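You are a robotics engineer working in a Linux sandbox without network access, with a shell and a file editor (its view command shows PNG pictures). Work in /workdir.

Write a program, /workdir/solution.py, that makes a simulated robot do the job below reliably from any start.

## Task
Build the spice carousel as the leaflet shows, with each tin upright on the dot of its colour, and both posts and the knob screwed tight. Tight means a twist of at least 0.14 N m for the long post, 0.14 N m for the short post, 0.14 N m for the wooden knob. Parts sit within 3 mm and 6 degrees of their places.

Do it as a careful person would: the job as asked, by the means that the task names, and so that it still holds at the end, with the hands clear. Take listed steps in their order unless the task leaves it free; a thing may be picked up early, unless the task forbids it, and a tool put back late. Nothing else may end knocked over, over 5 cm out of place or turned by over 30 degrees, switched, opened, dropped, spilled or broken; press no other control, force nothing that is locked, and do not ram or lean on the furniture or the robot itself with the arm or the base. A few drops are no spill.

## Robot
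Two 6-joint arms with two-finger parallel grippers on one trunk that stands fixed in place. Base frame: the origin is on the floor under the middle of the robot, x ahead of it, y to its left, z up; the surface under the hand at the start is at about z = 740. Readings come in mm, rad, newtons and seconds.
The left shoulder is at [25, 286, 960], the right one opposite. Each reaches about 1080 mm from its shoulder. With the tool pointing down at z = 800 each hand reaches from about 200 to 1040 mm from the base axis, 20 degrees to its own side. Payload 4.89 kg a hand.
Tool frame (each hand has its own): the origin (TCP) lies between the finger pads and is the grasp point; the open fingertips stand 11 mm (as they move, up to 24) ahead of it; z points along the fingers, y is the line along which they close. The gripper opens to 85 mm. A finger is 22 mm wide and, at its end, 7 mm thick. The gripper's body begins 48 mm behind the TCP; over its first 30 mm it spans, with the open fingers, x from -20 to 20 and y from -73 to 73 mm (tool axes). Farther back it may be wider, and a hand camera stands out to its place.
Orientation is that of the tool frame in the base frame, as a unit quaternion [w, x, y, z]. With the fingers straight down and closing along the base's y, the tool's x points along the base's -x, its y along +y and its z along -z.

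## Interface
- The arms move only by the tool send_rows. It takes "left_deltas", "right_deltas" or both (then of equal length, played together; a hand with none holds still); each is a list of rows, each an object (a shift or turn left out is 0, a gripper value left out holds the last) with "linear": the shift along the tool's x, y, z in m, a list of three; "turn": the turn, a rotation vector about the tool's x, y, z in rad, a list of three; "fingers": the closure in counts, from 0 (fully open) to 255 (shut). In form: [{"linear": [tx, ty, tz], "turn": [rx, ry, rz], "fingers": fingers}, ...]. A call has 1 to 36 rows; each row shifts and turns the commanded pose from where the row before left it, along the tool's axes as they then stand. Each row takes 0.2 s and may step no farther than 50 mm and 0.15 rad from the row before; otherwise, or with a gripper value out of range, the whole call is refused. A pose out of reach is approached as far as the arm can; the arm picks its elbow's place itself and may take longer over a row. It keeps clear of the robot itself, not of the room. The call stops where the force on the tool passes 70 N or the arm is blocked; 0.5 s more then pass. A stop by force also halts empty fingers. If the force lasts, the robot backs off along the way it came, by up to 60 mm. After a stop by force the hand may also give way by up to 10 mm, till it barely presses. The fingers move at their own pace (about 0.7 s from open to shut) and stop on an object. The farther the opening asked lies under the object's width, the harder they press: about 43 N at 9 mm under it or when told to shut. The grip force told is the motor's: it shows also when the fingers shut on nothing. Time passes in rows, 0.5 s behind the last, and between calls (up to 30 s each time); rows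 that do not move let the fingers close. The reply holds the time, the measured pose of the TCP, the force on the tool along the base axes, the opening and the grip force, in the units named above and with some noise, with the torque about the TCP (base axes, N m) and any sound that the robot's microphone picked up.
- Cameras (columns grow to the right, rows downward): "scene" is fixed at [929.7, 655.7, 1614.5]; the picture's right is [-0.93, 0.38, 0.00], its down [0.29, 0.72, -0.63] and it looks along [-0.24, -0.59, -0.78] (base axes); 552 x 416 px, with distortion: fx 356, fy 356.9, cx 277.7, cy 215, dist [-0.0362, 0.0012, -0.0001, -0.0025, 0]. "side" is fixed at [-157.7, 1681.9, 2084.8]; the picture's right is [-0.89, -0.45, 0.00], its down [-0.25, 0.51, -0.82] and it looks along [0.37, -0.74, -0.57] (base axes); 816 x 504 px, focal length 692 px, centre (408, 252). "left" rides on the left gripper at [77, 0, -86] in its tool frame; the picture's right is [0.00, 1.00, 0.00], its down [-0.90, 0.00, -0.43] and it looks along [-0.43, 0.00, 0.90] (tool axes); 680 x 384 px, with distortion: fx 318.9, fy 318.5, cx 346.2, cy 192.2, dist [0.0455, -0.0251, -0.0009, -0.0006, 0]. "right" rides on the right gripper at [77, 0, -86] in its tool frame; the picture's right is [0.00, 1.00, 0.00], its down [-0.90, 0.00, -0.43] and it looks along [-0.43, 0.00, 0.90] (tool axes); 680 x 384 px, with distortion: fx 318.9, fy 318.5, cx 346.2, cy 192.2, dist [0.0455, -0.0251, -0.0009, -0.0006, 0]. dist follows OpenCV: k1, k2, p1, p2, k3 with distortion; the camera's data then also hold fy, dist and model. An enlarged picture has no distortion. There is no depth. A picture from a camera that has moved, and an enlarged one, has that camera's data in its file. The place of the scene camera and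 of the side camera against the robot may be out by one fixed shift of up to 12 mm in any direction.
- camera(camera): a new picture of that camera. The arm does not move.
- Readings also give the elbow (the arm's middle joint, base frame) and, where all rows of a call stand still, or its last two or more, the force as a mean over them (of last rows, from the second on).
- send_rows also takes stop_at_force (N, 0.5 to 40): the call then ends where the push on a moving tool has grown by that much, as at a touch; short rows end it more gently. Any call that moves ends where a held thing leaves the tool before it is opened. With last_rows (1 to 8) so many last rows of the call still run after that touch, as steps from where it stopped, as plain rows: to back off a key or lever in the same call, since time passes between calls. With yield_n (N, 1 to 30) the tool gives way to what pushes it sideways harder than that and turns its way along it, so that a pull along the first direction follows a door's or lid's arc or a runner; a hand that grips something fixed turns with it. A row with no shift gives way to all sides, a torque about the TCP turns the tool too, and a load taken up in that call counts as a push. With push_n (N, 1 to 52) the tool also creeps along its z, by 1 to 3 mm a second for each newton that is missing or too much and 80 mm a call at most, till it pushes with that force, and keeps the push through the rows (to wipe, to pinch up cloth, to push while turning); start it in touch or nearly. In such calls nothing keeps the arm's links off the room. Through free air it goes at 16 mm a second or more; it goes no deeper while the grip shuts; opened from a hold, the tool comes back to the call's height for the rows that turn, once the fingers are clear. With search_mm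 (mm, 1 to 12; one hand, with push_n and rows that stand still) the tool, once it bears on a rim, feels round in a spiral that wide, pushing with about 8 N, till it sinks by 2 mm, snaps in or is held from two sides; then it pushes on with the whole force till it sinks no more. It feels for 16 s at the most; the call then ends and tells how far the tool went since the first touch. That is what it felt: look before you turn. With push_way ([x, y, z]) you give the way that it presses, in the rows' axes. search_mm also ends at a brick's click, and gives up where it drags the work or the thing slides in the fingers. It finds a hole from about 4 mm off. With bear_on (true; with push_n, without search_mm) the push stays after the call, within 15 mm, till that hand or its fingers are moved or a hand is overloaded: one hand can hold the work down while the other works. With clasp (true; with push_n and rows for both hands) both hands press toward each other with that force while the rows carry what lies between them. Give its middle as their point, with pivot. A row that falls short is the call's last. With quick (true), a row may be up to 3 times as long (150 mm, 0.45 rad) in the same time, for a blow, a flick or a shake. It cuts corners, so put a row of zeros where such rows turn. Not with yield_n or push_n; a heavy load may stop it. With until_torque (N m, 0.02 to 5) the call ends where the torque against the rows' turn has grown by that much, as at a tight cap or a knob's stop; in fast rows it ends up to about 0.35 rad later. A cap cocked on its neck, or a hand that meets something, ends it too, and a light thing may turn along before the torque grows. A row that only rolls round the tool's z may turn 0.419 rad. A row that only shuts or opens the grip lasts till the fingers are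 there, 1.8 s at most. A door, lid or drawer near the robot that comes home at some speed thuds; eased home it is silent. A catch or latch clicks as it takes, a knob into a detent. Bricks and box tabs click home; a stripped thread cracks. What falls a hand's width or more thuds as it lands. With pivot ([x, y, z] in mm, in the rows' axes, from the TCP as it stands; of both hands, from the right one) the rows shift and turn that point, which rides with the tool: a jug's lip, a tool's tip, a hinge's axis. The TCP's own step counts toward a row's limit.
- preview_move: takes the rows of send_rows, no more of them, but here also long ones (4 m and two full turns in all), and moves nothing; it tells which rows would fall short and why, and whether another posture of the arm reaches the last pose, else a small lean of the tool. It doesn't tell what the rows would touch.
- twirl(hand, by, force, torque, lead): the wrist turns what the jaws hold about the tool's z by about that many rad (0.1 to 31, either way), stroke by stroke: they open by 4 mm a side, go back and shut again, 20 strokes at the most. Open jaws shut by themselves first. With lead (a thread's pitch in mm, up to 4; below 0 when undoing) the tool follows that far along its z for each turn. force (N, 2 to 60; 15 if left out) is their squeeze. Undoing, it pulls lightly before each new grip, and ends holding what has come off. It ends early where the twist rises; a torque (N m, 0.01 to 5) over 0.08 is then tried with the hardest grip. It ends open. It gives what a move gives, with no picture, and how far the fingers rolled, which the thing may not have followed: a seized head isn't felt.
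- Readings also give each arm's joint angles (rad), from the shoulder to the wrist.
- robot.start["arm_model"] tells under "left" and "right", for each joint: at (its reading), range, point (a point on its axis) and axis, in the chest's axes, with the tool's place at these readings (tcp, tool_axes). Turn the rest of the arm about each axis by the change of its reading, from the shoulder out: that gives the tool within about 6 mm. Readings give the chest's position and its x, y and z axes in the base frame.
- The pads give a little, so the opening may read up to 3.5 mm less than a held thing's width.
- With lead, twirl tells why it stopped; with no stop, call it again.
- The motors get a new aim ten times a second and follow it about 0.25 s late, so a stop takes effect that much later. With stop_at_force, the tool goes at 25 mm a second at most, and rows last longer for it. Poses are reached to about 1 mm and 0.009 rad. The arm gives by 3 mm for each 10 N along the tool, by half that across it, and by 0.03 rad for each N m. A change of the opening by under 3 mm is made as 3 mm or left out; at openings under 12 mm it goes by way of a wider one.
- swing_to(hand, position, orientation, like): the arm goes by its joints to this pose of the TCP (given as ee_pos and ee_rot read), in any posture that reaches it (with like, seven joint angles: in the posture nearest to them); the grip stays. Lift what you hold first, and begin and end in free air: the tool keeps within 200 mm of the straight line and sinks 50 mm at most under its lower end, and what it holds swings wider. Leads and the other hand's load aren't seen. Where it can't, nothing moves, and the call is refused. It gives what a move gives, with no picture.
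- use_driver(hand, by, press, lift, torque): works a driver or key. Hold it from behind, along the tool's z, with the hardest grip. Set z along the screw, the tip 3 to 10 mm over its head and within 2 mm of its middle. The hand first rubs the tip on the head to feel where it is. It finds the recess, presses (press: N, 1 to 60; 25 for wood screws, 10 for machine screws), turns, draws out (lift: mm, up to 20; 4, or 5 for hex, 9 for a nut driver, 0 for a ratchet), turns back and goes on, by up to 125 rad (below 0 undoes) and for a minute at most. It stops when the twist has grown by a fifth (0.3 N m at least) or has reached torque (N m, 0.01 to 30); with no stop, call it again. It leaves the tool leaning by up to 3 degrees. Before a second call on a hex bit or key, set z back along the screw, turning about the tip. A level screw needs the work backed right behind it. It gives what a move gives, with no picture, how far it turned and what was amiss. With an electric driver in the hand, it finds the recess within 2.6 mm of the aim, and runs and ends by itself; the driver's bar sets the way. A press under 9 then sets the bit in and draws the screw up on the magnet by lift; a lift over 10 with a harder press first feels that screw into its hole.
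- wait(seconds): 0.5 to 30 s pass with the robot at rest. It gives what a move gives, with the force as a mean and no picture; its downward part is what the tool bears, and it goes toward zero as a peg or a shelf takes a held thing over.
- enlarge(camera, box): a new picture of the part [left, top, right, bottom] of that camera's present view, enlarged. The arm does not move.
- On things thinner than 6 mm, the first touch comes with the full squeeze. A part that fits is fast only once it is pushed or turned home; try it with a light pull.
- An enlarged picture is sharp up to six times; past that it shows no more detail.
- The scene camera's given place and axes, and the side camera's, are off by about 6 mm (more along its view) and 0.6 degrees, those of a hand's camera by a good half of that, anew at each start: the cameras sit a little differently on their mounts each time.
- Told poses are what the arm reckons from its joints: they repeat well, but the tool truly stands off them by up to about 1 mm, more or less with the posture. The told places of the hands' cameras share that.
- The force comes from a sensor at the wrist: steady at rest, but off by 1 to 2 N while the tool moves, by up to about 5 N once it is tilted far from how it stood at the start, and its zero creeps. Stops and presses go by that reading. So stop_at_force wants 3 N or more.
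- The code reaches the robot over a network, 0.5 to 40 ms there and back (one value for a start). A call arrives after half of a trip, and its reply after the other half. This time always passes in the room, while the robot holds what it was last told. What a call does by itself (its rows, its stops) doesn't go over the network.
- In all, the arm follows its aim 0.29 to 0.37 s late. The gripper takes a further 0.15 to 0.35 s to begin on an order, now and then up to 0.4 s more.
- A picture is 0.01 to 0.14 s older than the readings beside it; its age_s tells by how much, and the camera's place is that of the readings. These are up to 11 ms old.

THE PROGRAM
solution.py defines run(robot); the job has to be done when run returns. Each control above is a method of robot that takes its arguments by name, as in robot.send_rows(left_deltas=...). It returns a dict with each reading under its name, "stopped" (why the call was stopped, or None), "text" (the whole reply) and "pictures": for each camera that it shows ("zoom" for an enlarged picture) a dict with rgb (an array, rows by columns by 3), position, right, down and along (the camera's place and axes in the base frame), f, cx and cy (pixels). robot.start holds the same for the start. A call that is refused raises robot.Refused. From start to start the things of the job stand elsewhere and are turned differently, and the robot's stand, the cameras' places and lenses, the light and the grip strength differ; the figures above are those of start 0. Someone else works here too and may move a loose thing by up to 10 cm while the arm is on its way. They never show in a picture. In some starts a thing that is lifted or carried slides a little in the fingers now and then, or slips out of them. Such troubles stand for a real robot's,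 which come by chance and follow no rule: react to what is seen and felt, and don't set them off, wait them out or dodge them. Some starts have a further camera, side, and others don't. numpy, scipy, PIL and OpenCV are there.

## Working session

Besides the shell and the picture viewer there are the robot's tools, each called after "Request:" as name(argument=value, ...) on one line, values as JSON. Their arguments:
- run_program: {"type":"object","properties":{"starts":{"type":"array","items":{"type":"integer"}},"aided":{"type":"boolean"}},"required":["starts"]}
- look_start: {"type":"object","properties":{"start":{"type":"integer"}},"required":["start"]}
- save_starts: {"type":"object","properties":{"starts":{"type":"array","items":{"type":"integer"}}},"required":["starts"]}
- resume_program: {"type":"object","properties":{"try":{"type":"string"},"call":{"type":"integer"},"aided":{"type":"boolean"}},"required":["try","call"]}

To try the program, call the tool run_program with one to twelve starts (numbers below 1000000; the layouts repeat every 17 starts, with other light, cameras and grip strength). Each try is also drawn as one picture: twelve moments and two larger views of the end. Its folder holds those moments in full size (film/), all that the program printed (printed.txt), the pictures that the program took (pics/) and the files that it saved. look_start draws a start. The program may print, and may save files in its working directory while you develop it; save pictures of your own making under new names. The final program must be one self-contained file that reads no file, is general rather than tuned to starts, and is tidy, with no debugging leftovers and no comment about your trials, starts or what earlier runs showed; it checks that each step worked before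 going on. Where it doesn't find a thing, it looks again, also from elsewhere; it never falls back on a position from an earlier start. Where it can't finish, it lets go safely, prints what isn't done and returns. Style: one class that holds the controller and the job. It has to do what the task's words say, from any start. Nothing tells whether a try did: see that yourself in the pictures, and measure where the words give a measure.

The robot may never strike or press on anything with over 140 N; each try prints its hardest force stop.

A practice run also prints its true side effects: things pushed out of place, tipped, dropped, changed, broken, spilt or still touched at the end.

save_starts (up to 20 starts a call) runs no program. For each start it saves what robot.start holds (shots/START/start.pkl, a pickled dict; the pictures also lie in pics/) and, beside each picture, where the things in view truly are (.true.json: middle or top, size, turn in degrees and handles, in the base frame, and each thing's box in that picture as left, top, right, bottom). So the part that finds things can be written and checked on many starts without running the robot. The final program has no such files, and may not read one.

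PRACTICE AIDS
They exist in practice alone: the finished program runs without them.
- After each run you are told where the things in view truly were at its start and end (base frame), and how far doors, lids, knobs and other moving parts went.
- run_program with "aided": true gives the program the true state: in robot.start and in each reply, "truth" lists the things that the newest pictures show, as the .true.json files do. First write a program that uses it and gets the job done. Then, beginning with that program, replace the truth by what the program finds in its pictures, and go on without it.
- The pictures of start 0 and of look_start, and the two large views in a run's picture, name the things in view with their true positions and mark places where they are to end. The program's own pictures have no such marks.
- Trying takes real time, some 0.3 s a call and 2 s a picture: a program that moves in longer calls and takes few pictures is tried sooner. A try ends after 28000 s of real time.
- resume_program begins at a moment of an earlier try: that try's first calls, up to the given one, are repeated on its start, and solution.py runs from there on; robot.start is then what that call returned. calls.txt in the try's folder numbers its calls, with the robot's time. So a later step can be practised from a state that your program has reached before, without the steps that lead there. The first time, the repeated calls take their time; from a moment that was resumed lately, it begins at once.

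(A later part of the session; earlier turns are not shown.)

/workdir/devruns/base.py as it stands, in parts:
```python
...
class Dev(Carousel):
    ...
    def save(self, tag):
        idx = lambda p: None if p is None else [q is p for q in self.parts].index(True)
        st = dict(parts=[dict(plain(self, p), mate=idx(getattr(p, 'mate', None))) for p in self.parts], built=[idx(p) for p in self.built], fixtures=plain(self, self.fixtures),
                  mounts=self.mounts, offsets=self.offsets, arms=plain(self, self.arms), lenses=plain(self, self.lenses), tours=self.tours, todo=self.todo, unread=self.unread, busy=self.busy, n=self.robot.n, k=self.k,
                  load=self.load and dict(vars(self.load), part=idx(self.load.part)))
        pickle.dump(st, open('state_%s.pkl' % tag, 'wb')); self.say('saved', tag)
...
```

Request:
run_program(starts=[216,217,218,219,222,223])

```text
start 216: the program ran to its end; ended at 2582 s after 1211 calls; force stops 0; side effects: none; picture: runs/048_start216/film.png
truly, at the start (base frame, mm): carousel foot middle [703.0, 69.0, 775.0], turned 87.0 degrees; bearing ring middle [786.0, 209.0, 755.0], turned -64.0 degrees; red spice tin middle [459.0, -189.0, 775.0], turned 14.0 degrees; yellow spice tin middle [524.0, -116.0, 784.0], turned 134.0 degrees; green spice tin middle [706.0, -119.0, 784.0], turned -90.0 degrees; blue spice tin middle [558.0, -267.0, 784.0], turned -90.0 degrees; orange spice tin middle [786.0, -184.0, 784.0], turned -77.0 degrees; purple spice tin middle [706.0, -193.0, 784.0], turned -90.0 degrees; white spice tin middle [680.0, -447.0, 762.0], turned 3.0 degrees; large carrier middle [736.0, 428.0, 762.0], turned -90.0 degrees; bearing ring middle [528.0, 474.0, 755.0],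 turned 54.0 degrees; pink spice tin middle [494.0, -443.0, 762.0], turned -24.0 degrees; teal spice tin middle [630.0, -108.0, 784.0], turned 173.0 degrees; brown spice tin middle [390.0, -274.0, 775.0], turned 82.0 degrees; grey spice tin middle [632.0, -193.0, 784.0], turned -90.0 degrees; beige spice tin middle [696.0, -333.0, 784.0], turned 85.0 degrees
truly, at the end (base frame, mm): carousel foot middle [703.0, 69.0, 775.0], turned 87.0 degrees; bearing ring middle [703.0, 70.0, 764.0], turned -73.0 degrees; red spice tin middle [639.0, 110.0, 809.0], turned 86.0 degrees; yellow spice tin middle [633.0, 45.0, 809.0], turned 98.0 degrees; green spice tin middle [679.0, -1.0, 809.0], turned -82.0 degrees; blue spice tin middle [742.0, 7.0, 809.0], turned -10.0 degrees; orange spice tin middle [778.0, 61.0, 809.0], turned -131.0 degrees; purple spice tin middle [756.0, 123.0, 809.0], turned -127.0 degrees; white spice tin middle [694.0, 145.0, 809.0], turned 116.0 degrees; large carrier middle [703.0, 70.0, 783.0], turned -122.0 degrees; bearing ring middle [703.0, 69.0, 886.0], turned 5.0 degrees; pink spice tin middle [649.0, 88.0, 931.0], turned -82.0 degrees; teal spice tin middle [671.0, 26.0, 931.0], turned -178.0 degrees; brown spice tin middle [734.0, 25.0, 931.0], turned -180.0 degrees; grey spice tin middle [756.0, 86.0, 931.0], turned -60.0 degrees; beige spice tin middle [703.0, 126.0, 931.0], turned 156.0 degrees
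The long post is tight at 0.20 N m.
The short post is tight at 0.20 N m.
Setback with the beige tin: the beige tin is not where it was seen.
The knob is tight at 0.23 N m.
The carousel is built, and both posts and the knob are tight.

start 217: the program ran to its end; ended at 2827 s after 1351 calls; force stops 0; side effects: none; picture: runs/048_start217/film.png
truly, at the start (base frame, mm): carousel foot middle [616.0, 142.0, 775.0], turned -85.0 degrees; bearing ring middle [679.0, 305.0, 755.0], turned 105.0 degrees; red spice tin middle [346.0, -99.0, 775.0], turned -26.0 degrees; yellow spice tin middle [508.0, -69.0, 784.0], turned -90.0 degrees; green spice tin middle [656.0, -69.0, 784.0], turned -90.0 degrees; blue spice tin middle [488.0, -171.0, 784.0], turned -64.0 degrees; orange spice tin middle [656.0, -217.0, 784.0], turned -90.0 degrees; purple spice tin middle [721.0, -143.0, 784.0], turned 97.0 degrees; white spice tin middle [582.0, -291.0, 784.0], turned -90.0 degrees; large carrier middle [686.0, 478.0, 762.0], turned -90.0 degrees; bearing ring middle [486.0, 529.0, 755.0], turned 145.0 degrees; pink spice tin middle [582.0, -217.0, 784.0], turned -90.0 degrees; teal spice tin middle [581.0, -56.0, 784.0], turned -28.0 degrees; brown spice tin middle [381.0, -257.0, 775.0], turned 165.0 degrees; grey spice tin middle [582.0, -143.0, 784.0], turned -90.0 degrees; beige spice tin middle [656.0, -291.0, 784.0], turned -90.0 degrees
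truly, at the end (base frame, mm): carousel foot middle [616.0, 142.0, 775.0], turned -85.0 degrees; bearing ring middle [617.0, 142.0, 764.0], turned 83.0 degrees; red spice tin middle [559.0, 193.0, 809.0], turned -99.0 degrees; yellow spice tin middle [543.0, 129.0, 809.0], turned -90.0 degrees; green spice tin middle [581.0, 77.0, 809.0], turned -36.0 degrees; blue spice tin middle [644.0, 72.0, 809.0], turned -127.0 degrees; orange spice tin middle [689.0, 120.0, 809.0], turned -99.0 degrees; purple spice tin middle [678.0, 186.0, 809.0], turned 125.0 degrees; white spice tin middle [620.0, 216.0, 809.0], turned -93.0 degrees; large carrier middle [616.0, 142.0, 783.0], turned -132.0 degrees; bearing ring middle [616.0, 142.0, 886.0], turned 87.0 degrees; pink spice tin middle [565.0, 161.0, 931.0], turned -117.0 degrees; teal spice tin middle [583.0, 100.0, 931.0], turned -28.0 degrees; brown spice tin middle [646.0, 97.0, 931.0], turned -107.0 degrees; grey spice tin middle [669.0, 157.0, 931.0], turned -144.0 degrees; beige spice tin middle [618.0, 198.0, 931.0], turned -18.0 degrees
Setback with the ring: the ring has been moved.
Setback with the large carrier: the large carrier has slipped out of the fingers.
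The long post is tight at 0.21 N m.
Setback with the short post: the short post has slipped out of the fingers.
The short post is tight at 0.20 N m.
The knob is tight at 0.22 N m.
The carousel is built, and both posts and the knob are tight.

start 218: the program ran to its end; ended at 2467 s after 1183 calls; force stops 0; side effects: none; picture: runs/048_start218/film.png
truly, at the start (base frame, mm): carousel foot middle [697.0, 149.0, 775.0], turned 154.0 degrees; bearing ring middle [818.0, 296.0, 755.0], turned -90.0 degrees; red spice tin middle [514.0, -87.0, 762.0], turned 94.0 degrees; yellow spice tin middle [608.0, -19.0, 784.0], turned -90.0 degrees; green spice tin middle [762.0, -48.0, 784.0], turned 1.0 degrees; blue spice tin middle [608.0, -188.0, 784.0], turned -31.0 degrees; orange spice tin middle [787.0, -171.0, 784.0], turned 96.0 degrees; purple spice tin middle [860.0, -86.0, 784.0], turned -168.0 degrees; white spice tin middle [627.0, -351.0, 762.0], turned -5.0 degrees; large carrier middle [770.0, 515.0, 762.0], turned -91.0 degrees; bearing ring middle [583.0, 587.0, 755.0], turned 74.0 degrees; pink spice tin middle [682.0, -167.0, 784.0], turned -90.0 degrees; teal spice tin middle [682.0, -19.0, 784.0], turned -90.0 degrees; brown spice tin middle [451.0, -123.0, 775.0], turned 41.0 degrees; grey spice tin middle [666.0, -84.0, 784.0], turned 0.0 degrees; beige spice tin middle [756.0, -241.0, 784.0], turned -90.0 degrees
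truly, at the end (base frame, mm): carousel foot middle [697.0, 149.0, 775.0], turned 153.0 degrees; bearing ring middle [697.0, 149.0, 764.0], turned -100.0 degrees; red spice tin middle [633.0, 186.0, 809.0], turned -63.0 degrees; yellow spice tin middle [628.0, 122.0, 809.0], turned -81.0 degrees; green spice tin middle [675.0, 79.0, 809.0], turned 55.0 degrees; blue spice tin middle [739.0, 86.0, 809.0], turned -104.0 degrees; orange spice tin middle [771.0, 143.0, 809.0], turned -92.0 degrees; purple spice tin middle [749.0, 204.0, 809.0], turned -129.0 degrees; white spice tin middle [688.0, 223.0, 809.0], turned 52.0 degrees; large carrier middle [697.0, 149.0, 783.0], turned -121.0 degrees; bearing ring middle [697.0, 149.0, 886.0], turned 27.0 degrees; pink spice tin middle [644.0, 159.0, 931.0], turned -63.0 degrees; teal spice tin middle [671.0, 101.0, 931.0], turned -27.0 degrees; brown spice tin middle [735.0, 108.0, 931.0], turned 12.0 degrees; grey spice tin middle [748.0, 173.0, 931.0], turned 81.0 degrees; beige spice tin middle [690.0, 203.0, 931.0], turned -1.0 degrees
The long post is tight at 0.21 N m.
The short post is tight at 0.21 N m.
The knob is tight at 0.21 N m.
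The carousel is built, and both posts and the knob are tight.

start 219: the program ran to its end; ended at 2909 s after 1373 calls; force stops 0; side effects: none; picture: runs/048_start219/film.png
truly, at the start (base frame, mm): carousel foot middle [878.0, 224.0, 775.0], turned 18.0 degrees; bearing ring middle [897.0, 417.0, 755.0], turned -79.0 degrees; red spice tin middle [576.0, 5.0, 775.0], turned -21.0 degrees; yellow spice tin middle [708.0, 31.0, 784.0], turned -90.0 degrees; green spice tin middle [856.0, 31.0, 784.0], turned -90.0 degrees; blue spice tin middle [565.0, -125.0, 775.0], turned -144.0 degrees; orange spice tin middle [849.0, -132.0, 784.0], turned 95.0 degrees; purple spice tin middle [856.0, -43.0, 784.0], turned -90.0 degrees; white spice tin middle [781.0, -295.0, 762.0], turned 1.0 degrees; large carrier middle [886.0, 578.0, 762.0], turned -90.0 degrees; bearing ring middle [530.0, 478.0, 746.0], turned 51.0 degrees; pink spice tin middle [782.0, -117.0, 784.0], turned -90.0 degrees; teal spice tin middle [786.0, 58.0, 784.0], turned 47.0 degrees; brown spice tin middle [618.0, -216.0, 762.0], turned 89.0 degrees; grey spice tin middle [782.0, -43.0, 784.0], turned -90.0 degrees; beige spice tin middle [986.0, -302.0, 762.0], turned 12.0 degrees
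truly, at the end (base frame, mm): carousel foot middle [878.0, 224.0, 775.0], turned 17.0 degrees; bearing ring middle [878.0, 225.0, 764.0], turned -89.0 degrees; red spice tin middle [813.0, 264.0, 809.0], turned 51.0 degrees; yellow spice tin middle [808.0, 198.0, 809.0], turned -90.0 degrees; green spice tin middle [855.0, 153.0, 809.0], turned -51.0 degrees; blue spice tin middle [918.0, 162.0, 809.0], turned -34.0 degrees; orange spice tin middle [954.0, 217.0, 809.0], turned 87.0 degrees; purple spice tin middle [931.0, 279.0, 809.0], turned -37.0 degrees; white spice tin middle [869.0, 298.0, 809.0], turned 52.0 degrees; large carrier middle [878.0, 224.0, 783.0], turned -121.0 degrees; bearing ring middle [878.0, 224.0, 886.0], turned 5.0 degrees; pink spice tin middle [857.0, 274.0, 931.0], turned -126.0 degrees; teal spice tin middle [824.0, 220.0, 931.0], turned 45.0 degrees; brown spice tin middle [866.0, 171.0, 931.0], turned -128.0 degrees; grey spice tin middle [925.0, 195.0, 931.0], turned -88.0 degrees; beige spice tin middle [920.0, 261.0, 931.0], turned 43.0 degrees
The long post is tight at 0.21 N m.
Setback with the small carrier: the left hand did not arrive: stopped in row 14 (left hand): the held thing left the tool; the commanded pose is now the measured one.
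Setback with the short post: the short post has been moved.
The short post is tight at 0.20 N m.
The knob is tight at 0.21 N m.
The carousel is built, and both posts and the knob are tight.

start 222: the program ran to its end; ended at 2387 s after 1145 calls; force stops 0; side effects: none; picture: runs/048_start222/film.png
truly, at the start (base frame, mm): carousel foot middle [769.0, 199.0, 775.0], turned -152.0 degrees; bearing ring middle [797.0, 389.0, 755.0], turned 85.0 degrees; red spice tin middle [495.0, -97.0, 775.0], turned -46.0 degrees; yellow spice tin middle [608.0, 31.0, 784.0], turned -90.0 degrees; green spice tin middle [756.0, 31.0, 784.0], turned -90.0 degrees; blue spice tin middle [470.0, -189.0, 775.0], turned 176.0 degrees; orange spice tin middle [756.0, -117.0, 784.0], turned -90.0 degrees; purple spice tin middle [756.0, -43.0, 784.0], turned -90.0 degrees; white spice tin middle [684.0, -290.0, 762.0], turned -175.0 degrees; large carrier middle [786.0, 578.0, 762.0], turned -90.0 degrees; bearing ring middle [507.0, 534.0, 746.0], turned -169.0 degrees; pink spice tin middle [682.0, -117.0, 784.0], turned -90.0 degrees; teal spice tin middle [689.0, 43.0, 784.0], turned 100.0 degrees; brown spice tin middle [500.0, -15.0, 775.0], turned 24.0 degrees; grey spice tin middle [682.0, -43.0, 784.0], turned -90.0 degrees; beige spice tin middle [756.0, -191.0, 784.0], turned -90.0 degrees
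truly, at the end (base frame, mm): carousel foot middle [769.0, 199.0, 775.0], turned -152.0 degrees; bearing ring middle [769.0, 199.0, 764.0], turned 65.0 degrees; red spice tin middle [706.0, 241.0, 809.0], turned 53.0 degrees; yellow spice tin middle [699.0, 175.0, 809.0], turned -82.0 degrees; green spice tin middle [744.0, 129.0, 809.0], turned -46.0 degrees; blue spice tin middle [809.0, 134.0, 809.0], turned 120.0 degrees; orange spice tin middle [844.0, 189.0, 809.0], turned -91.0 degrees; purple spice tin middle [823.0, 251.0, 809.0], turned -46.0 degrees; white spice tin middle [762.0, 274.0, 809.0], turned -30.0 degrees; large carrier middle [769.0, 199.0, 783.0], turned -123.0 degrees; bearing ring middle [769.0, 199.0, 886.0], turned 155.0 degrees; pink spice tin middle [716.0, 208.0, 931.0], turned -72.0 degrees; teal spice tin middle [745.0, 151.0, 931.0], turned 135.0 degrees; brown spice tin middle [808.0, 159.0, 931.0], turned -12.0 degrees; grey spice tin middle [818.0, 223.0, 931.0], turned -33.0 degrees; beige spice tin middle [761.0, 253.0, 931.0], turned -111.0 degrees
The long post is tight at 0.21 N m.
The short post is tight at 0.20 N m.
The knob is tight at 0.21 N m.
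The carousel is built, and both posts and the knob are tight.

start 223: the program ran to its end; ended at 3039 s after 1427 calls; force stops 0; side effects: none; picture: runs/048_start223/film.png
truly, at the start (base frame, mm): carousel foot middle [756.0, 120.0, 775.0], turned -105.0 degrees; bearing ring middle [874.0, 282.0, 755.0], turned 176.0 degrees; red spice tin middle [692.0, -270.0, 784.0], turned 16.0 degrees; yellow spice tin middle [708.0, -69.0, 784.0], turned -90.0 degrees; green spice tin middle [856.0, -69.0, 784.0], turned -90.0 degrees; blue spice tin middle [589.0, -135.0, 775.0], turned 24.0 degrees; orange spice tin middle [856.0, -217.0, 784.0], turned -90.0 degrees; purple spice tin middle [856.0, -143.0, 784.0], turned -90.0 degrees; white spice tin middle [751.0, -395.0, 762.0], turned -3.0 degrees; large carrier middle [965.0, 471.0, 762.0], turned 169.0 degrees; bearing ring middle [633.0, 536.0, 752.0], turned -158.0 degrees; pink spice tin middle [782.0, -217.0, 784.0], turned -90.0 degrees; teal spice tin middle [782.0, -69.0, 784.0], turned -90.0 degrees; brown spice tin middle [550.0, -283.0, 775.0], turned 56.0 degrees; grey spice tin middle [782.0, -143.0, 784.0], turned -90.0 degrees; beige spice tin middle [875.0, -300.0, 784.0], turned 141.0 degrees
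truly, at the end (base frame, mm): carousel foot middle [756.0, 120.0, 775.0], turned -105.0 degrees; bearing ring middle [756.0, 120.0, 764.0], turned 167.0 degrees; red spice tin middle [812.0, 171.0, 809.0], turned -12.0 degrees; yellow spice tin middle [751.0, 196.0, 809.0], turned -10.0 degrees; green spice tin middle [693.0, 163.0, 809.0], turned -8.0 degrees; blue spice tin middle [685.0, 98.0, 809.0], turned -15.0 degrees; orange spice tin middle [729.0, 51.0, 809.0], turned -38.0 degrees; purple spice tin middle [793.0, 55.0, 809.0], turned -56.0 degrees; white spice tin middle [832.0, 108.0, 809.0], turned 118.0 degrees; large carrier middle [756.0, 120.0, 783.0], turned 133.0 degrees; bearing ring middle [756.0, 120.0, 886.0], turned -177.0 degrees; pink spice tin middle [704.0, 138.0, 931.0], turned -117.0 degrees; teal spice tin middle [723.0, 77.0, 931.0], turned -81.0 degrees; brown spice tin middle [787.0, 74.0, 931.0], turned 18.0 degrees; grey spice tin middle [809.0, 135.0, 931.0], turned -57.0 degrees; beige spice tin middle [757.0, 175.0, 931.0], turned -150.0 degrees
Setback with the large carrier: the left hand did not arrive: stopped in row 5 (left hand): the held thing left the tool; the commanded pose is now the measured one.
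The long post is tight at 0.20 N m.
The short post is tight at 0.22 N m.
Setback with the brown tin: the brown tin does not go home.
The knob is tight at 0.20 N m.
The carousel is built, and both posts and the knob are tight.
```

View /workdir/runs/048_start217/film.png

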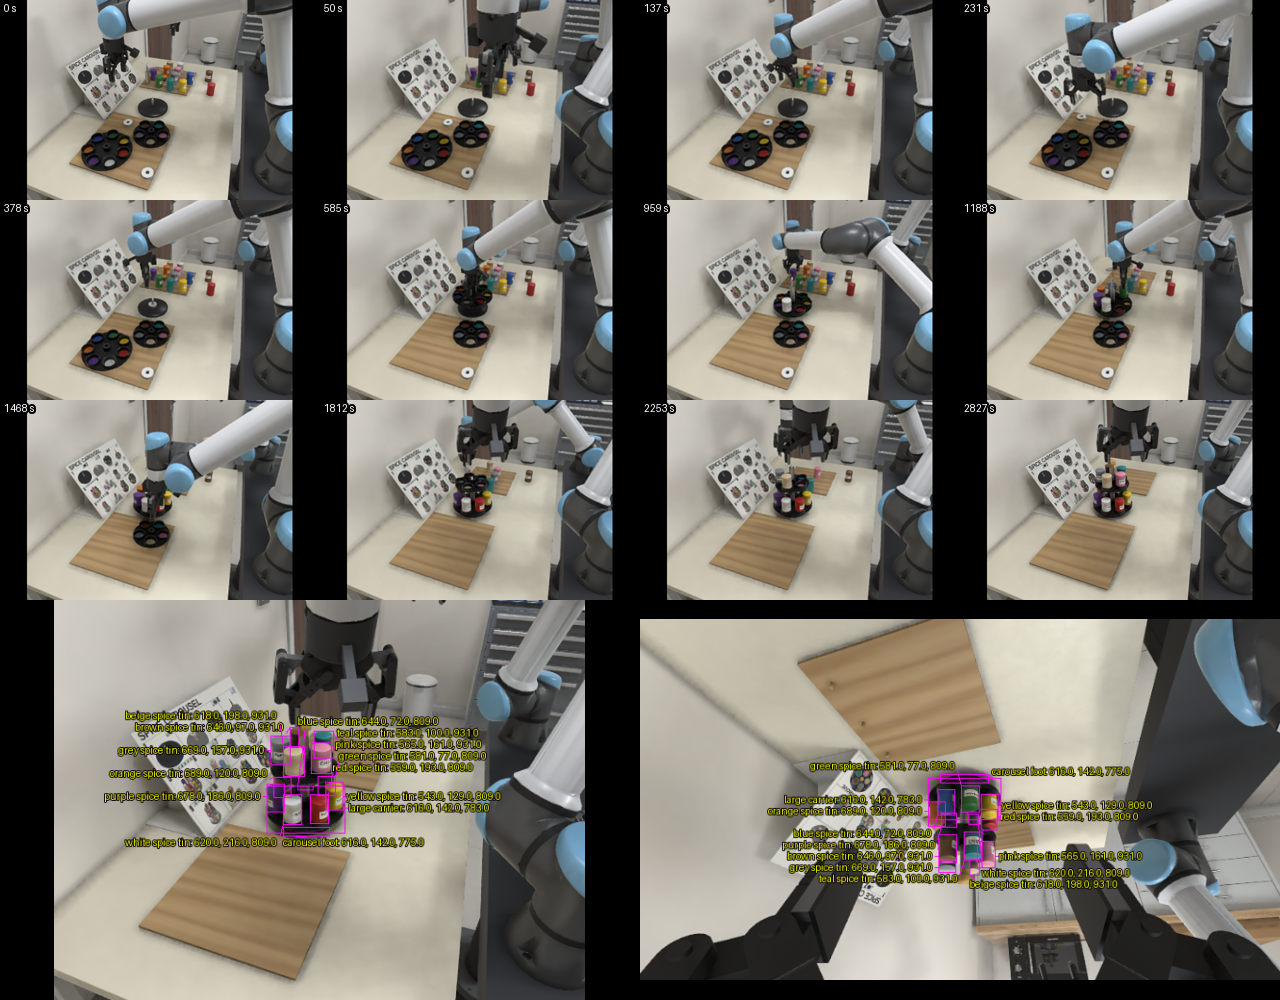

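View /workdir/runs/048_start219/film.png

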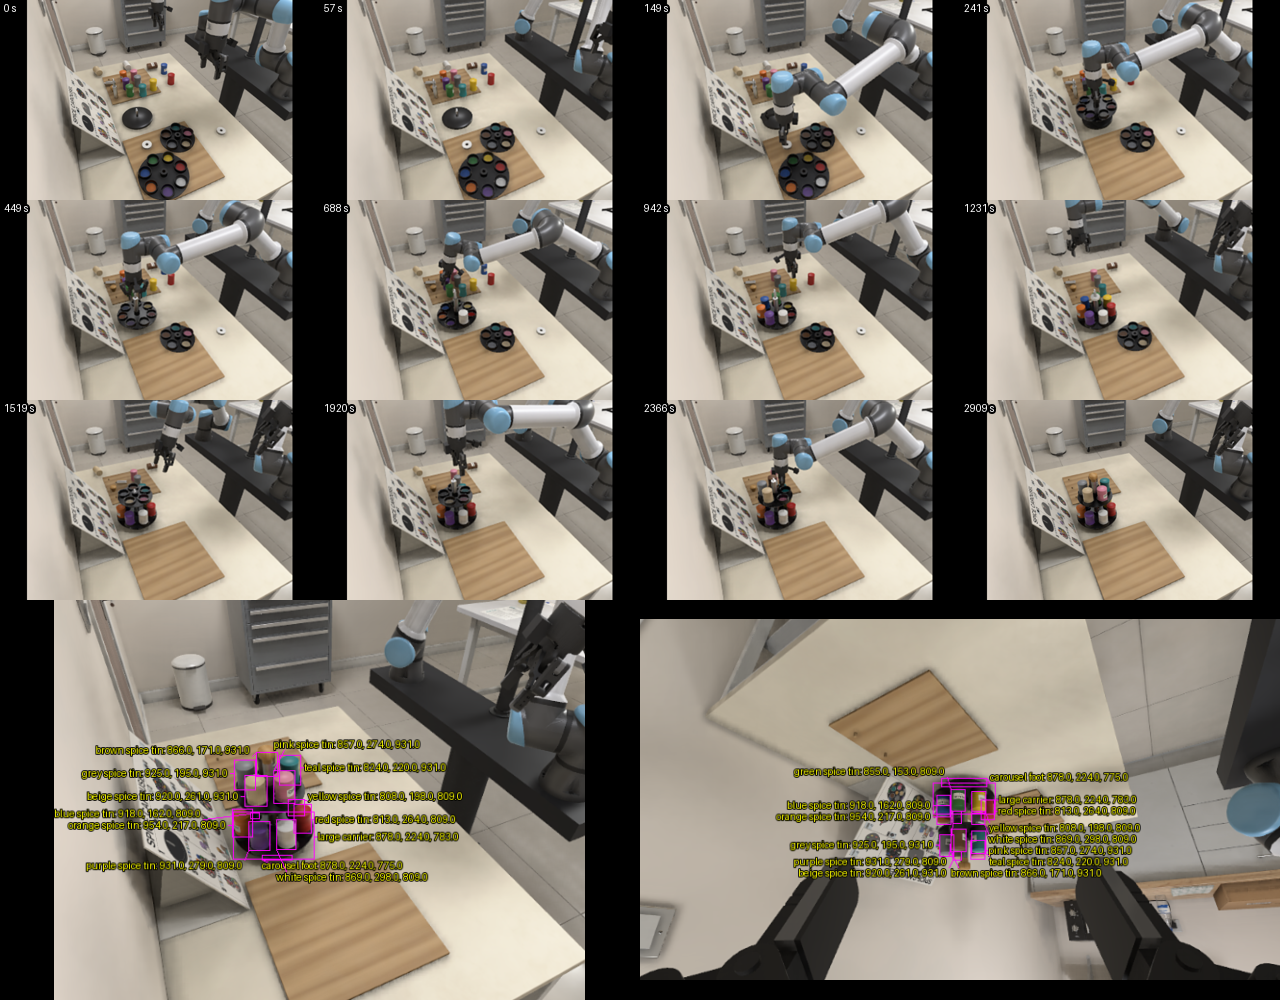

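View /workdir/runs/048_start223/film.png

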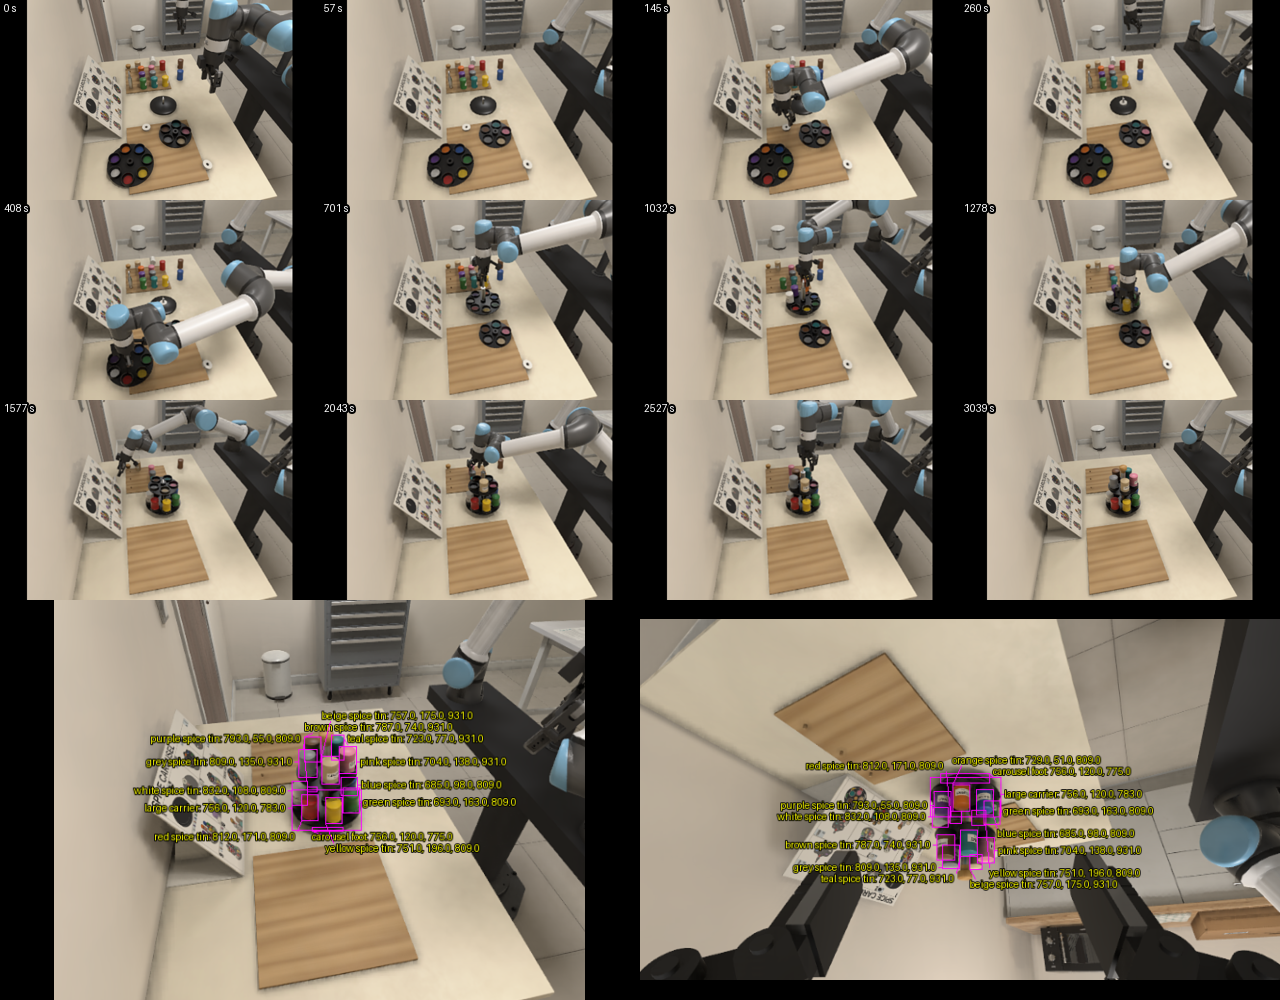

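```bash
cd /workdir; ls runs/048_start223; ls runs/048_start223/film
```

```text
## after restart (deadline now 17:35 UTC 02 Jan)
detect/fallen fixed (clashes, empty_pockets, score>0.6); next_move may move built tins. Next: stress r9 (uncover), final evaluation on starts >=203.
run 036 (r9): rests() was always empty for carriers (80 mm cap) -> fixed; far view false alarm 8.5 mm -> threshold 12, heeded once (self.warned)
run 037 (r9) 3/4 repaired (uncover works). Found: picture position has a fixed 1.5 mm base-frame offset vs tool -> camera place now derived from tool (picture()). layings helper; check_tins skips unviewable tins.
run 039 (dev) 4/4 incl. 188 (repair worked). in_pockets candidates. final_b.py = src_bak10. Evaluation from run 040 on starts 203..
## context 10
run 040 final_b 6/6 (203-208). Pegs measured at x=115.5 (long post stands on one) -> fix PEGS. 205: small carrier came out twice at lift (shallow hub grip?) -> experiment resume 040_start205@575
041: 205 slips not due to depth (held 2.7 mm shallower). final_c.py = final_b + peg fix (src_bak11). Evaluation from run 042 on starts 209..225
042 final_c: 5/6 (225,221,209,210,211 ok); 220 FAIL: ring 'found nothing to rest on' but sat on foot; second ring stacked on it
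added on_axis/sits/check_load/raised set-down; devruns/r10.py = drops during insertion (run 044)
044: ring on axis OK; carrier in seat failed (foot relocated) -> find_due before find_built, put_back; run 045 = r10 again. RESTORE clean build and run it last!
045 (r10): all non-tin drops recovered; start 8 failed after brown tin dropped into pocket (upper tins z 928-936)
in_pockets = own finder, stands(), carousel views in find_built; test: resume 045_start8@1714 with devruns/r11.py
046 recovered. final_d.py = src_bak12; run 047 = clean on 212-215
calls.txt
film
film.png
pics
printed.txt
solution.py
00_0s.png
01_57s.png
02_145s.png
03_260s.png
04_408s.png
05_701s.png
06_1032s.png
07_1278s.png
08_1577s.png
09_2043s.png
10_2527s.png
11_3039s.png
```

```bash
cd /workdir && cat t49.py && for s in 217 219 223; do echo == $s; grep -n -i -E "left the tool|thud|crack|sound" runs/048_start$s/calls.txt | cut -c1-220 | head -10; done; head -5 runs/048_start219/calls.txt | cut -c1-200; ls runs/048_start219/pics | head -8; ls runs/048_start219/pics | wc -l
```

```text
"""t49.py run t0 t1 [cols]: enlarged pictures between two robot times"""
import sys,glob,cv2,numpy as np,os,json
d='runs/'+sys.argv[1]; a,b=map(float,sys.argv[2:4]); cols=int(sys.argv[4]) if len(sys.argv)>4 else 5
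calls=[l.split() for l in open(d+'/calls.txt')]; en=[c for c in calls if c[-1]=='enlarge']
fs=sorted(glob.glob(d+'/pics/*_zoom.png'),key=lambda f:int(os.path.basename(f).split('_')[0])); ims=[]
for c,f in zip(en,fs):
    if a<=float(c[1])<=b and json.load(open(f[:-3]+'json'))['f']>400:
        w=1500//cols; im=cv2.resize(cv2.imread(f),(w,w*384//680),interpolation=cv2.INTER_AREA); cv2.putText(im,c[0]+' '+c[1][:-2],(4,16),0,.55,(0,255,255),2); ims.append(im)
print(len(ims)); ims=ims[:cols*5]
while len(ims)%cols: ims.append(ims[0]*0)
cv2.imwrite('m1.png',np.vstack([np.hstack(ims[i:i+cols]) for i in range(0,len(ims),cols)]))
== 217
== 219
== 223
1 0.1 s preview_move
2 2.6 s send_rows
3 2.6 s enlarge
4 2.7 s preview_move
5 6.0 s send_rows
000_left.json
000_left.png
000_right.json
000_right.png
000_scene.json
000_scene.png
000_side.json
000_side.png
644
```

```bash
cd /workdir && python - <<'E'
from PIL import Image
ims=[]
for r in ['048_start216','048_start218','048_start222']:
    im=Image.open(f'runs/{r}/film.png').convert('RGB')
    ims.append(im.crop((0,600,1280,1000)))
W=1280;H=400*len(ims)
o=Image.new('RGB',(W,H))
for i,im in enumerate(ims): o.paste(im,(0,400*i))
o.save('m2.png')
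E
```

```text
(no output)
```

View /workdir/m2.png

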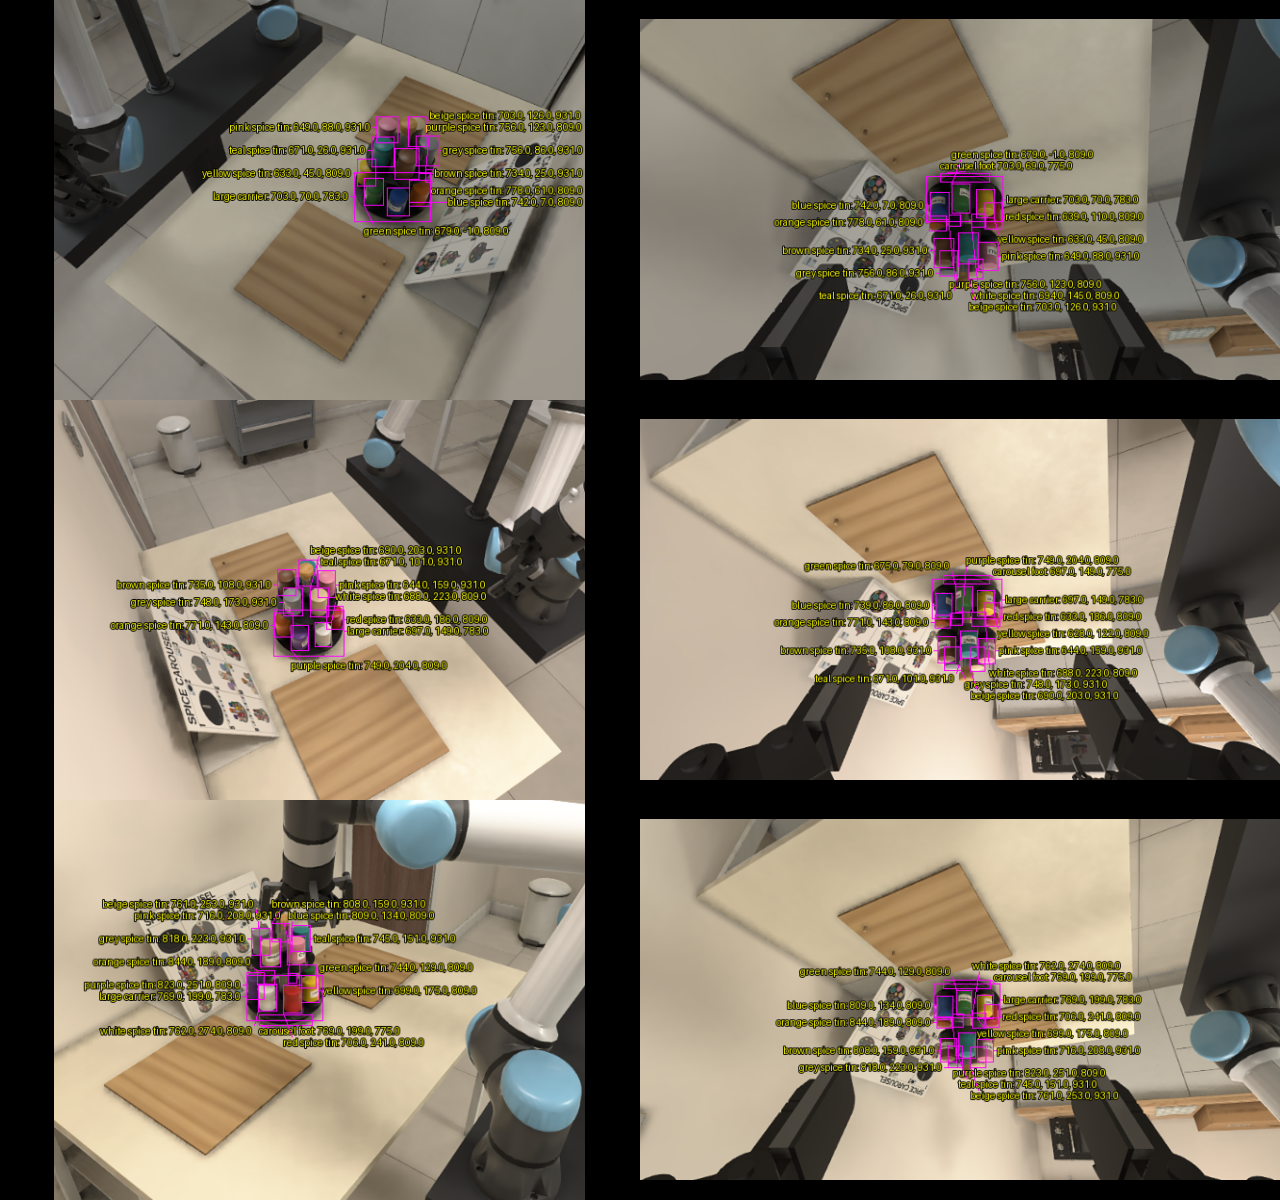

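```bash
cd /workdir && export OMP_NUM_THREADS=1 && python t49.py 048_start219 1750 2350 6
```

```text
38
```

View /workdir/m1.png

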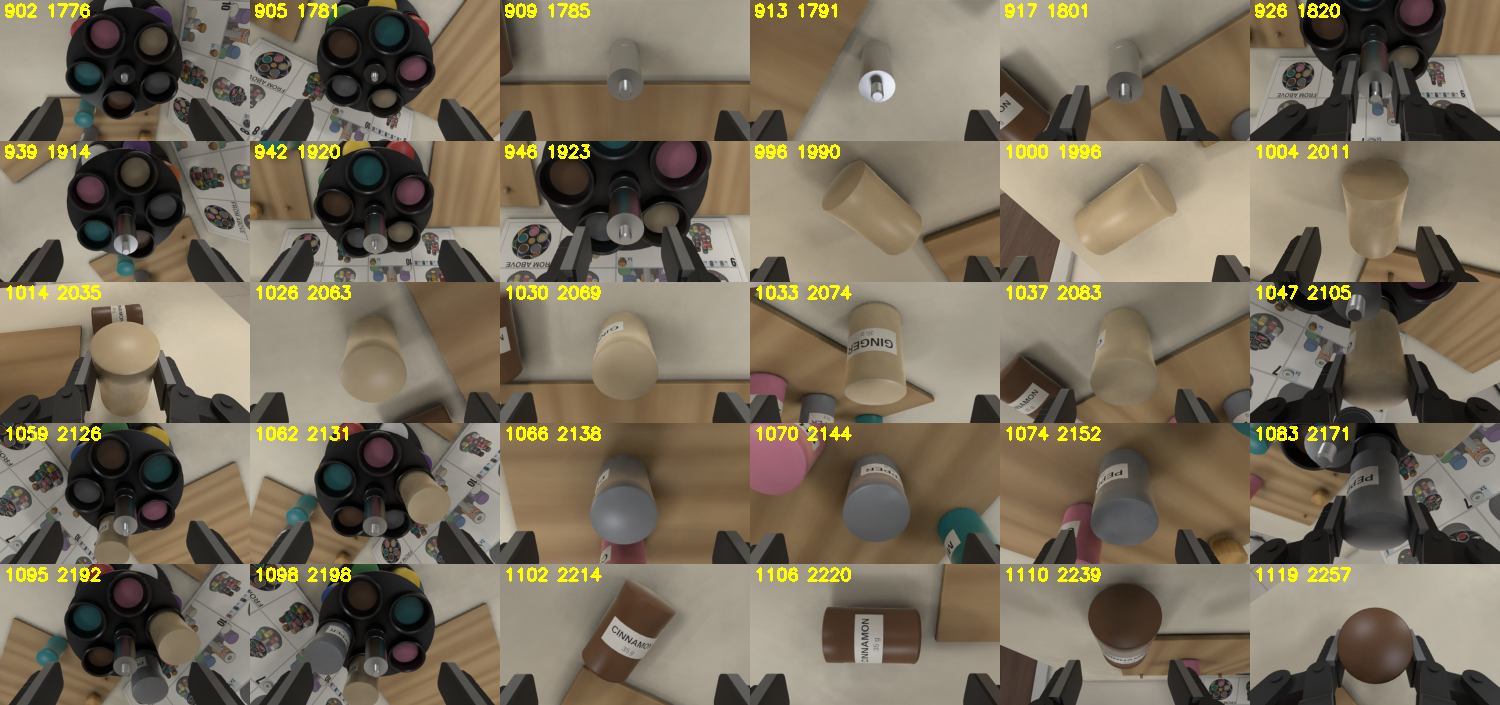

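```bash
cd /workdir && export OMP_NUM_THREADS=1 && python t49.py 048_start223 2130 2700 6; grep -n "def insert" -A75 solution.py | head -140
```

```text
33
1740:    def insert(self, tool, depth):
1741-        """Lowers the held part till it bears with the tool within a depth of its goal; if it sticks, it feels round."""
1742-        hand, name, above, force = self.load.hand, title(self.load.part.name), np.inf, 5
1743-        for _ in range(9):
1744-            self.check_load()
1745-            stopped = self.glide(hand, shifted(tool, -9 * Z), 1.5, stop_at_force=force)
1746-            self.check_load()
1747-            if not stopped:
1748-                raise Trouble(f'the {name} found nothing to rest on')
1749-            before, above, force = above, self.tool(hand)[2, 3] - tool[2, 3], 8
1750-            if above < depth:
1751-                return
1752-            if above > before - 1.5:
1753-                here = self.tool(hand)
1754-                self.send(hand, here[None], still=4, push_n=10, search_mm=4, push_way=(-here[2, :3]).tolist())
1755-                tool, above, force = shifted(tool, (self.tool(hand) - tool)[:3, 3] * [1, 1, 0]), np.inf, 5
1756-        raise Trouble(f'the {name} does not go home')
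1757-
1758-    def twirl(self, hand, kind):
1759-        """Runs what is between the fingers down its thread."""
1760-        left = 2 * np.pi * (SCREWED[kind] + 0.75)
1761-        for _ in range(5):
1762-            self.call('twirl', hand=hand, by=min(left, 30), lead=THREAD.pitch, force=15, torque=0.06)
1763-            left -= self.now['fingers rolled']
1764-            if self.now['stopped'] or left < 0.5:
1765-                return
1766-
1767-    def fit_part(self, mate, height):
1768-        """Brings the held part to its seat."""
1769-        hand, part = self.load.hand, self.load.part
1770-        seat, lift = seat_of(part.name, mate, height), HOLDS[part.kind].entry + 14
1771-        tool, opening = self.carry_over(seat, lift)
1772-        axis, base = self.load.pose[:3, 2:].T
1773-        if part.kind in SCREWED and (abs(axis[0]) > 0.045 or abs(base[0] - base[2] * axis[0] / axis[2]) > 2):
1774-            raise Trouble(f'the {part.name} has slid askew in the fingers')
1775-        self.recheck(mate)
1776-        tool = shifted(tool, (seat_of(part.name, mate, height) - seat)[:3, 3])
1777-        self.glide(hand, shifted(tool, (lift - 8) * Z), 4)
1778-        self.settle(hand, shifted(tool, (lift - 8) * Z))
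1779-        self.insert(tool, 2.5 + thread_length(part.kind))
1780-        if part.kind in SCREWED:
1781-            self.twirl(hand, part.kind)
1782-        self.let_go(opening, lift)
1783-        part.pose, part.mate, part.seen_by, part.sure = levelled(part), mate, hand, False
1784-
1785-    def wrench(self, hand, count):
1786-        """The force on a tool at rest and the torque about the vertical, as the mean of so many readings."""
1787-        readings = [dict(self.call('wait', seconds=0.5)) for _ in range(count)]
1788-        return np.mean([[*now[hand + '_mean force'], now[hand + '_torque'][2]] for now in readings], 0)
1789-
1790-    def tighten(self, part):
1791-        """Turns a screwed part in small steps, giving way to side forces, till its twist is well over what is asked."""
1792-        hand = part.seen_by
1793-        takes = [(self.taking(hand, part, grip, part.pose), grip) for grip in grips(part.kind) if grip.lean == 0]
1794-        take, grip = min(takes, key=lambda pair: pair[0].cost + pair[1].cost)
1795-        if np.isinf(take.cost):
1796-            raise Trouble(f'the {hand} hand cannot reach the {part.name}')
1797-        self.reach_for(hand, part, take)
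1798-        for _ in range(3):
1799-            zero, felt = self.wrench(hand, 5), [np.zeros(4)]
1800-            self.set_fingers(hand, grip.width - SQUEEZE)
1801-            tight = False
1802-            while len(felt) < 26 and not tight:
1803-                tool = self.tool(hand)
1804-                turned = about(frame(np.eye(3), tool[:3, 3]), -0.03) @ tool
1805-                self.send(hand, shifted(turned, 0.08 * felt[-1][:3])[None], still=1)
1806-                felt.append(self.wrench(hand, 2) - zero)
1807-                tight = felt[-1][3] + felt[-2][3] > 2 * THREAD.aim or felt[-1][3] > 1.4 * THREAD.aim
1808-            tight = tight or np.mean(felt[-6:], 0)[3] > THREAD.least
1809-            if not tight:
1810-                self.twirl(hand, part.kind)
1811-            self.set_fingers(hand, take.opening)
1812-            if tight:
1813-                print(f'The {part.name} is tight at {np.mean(felt[-2:], 0)[3]:.2f} N m.')
1814-                self.rise(hand, 35)
1815-                return
```

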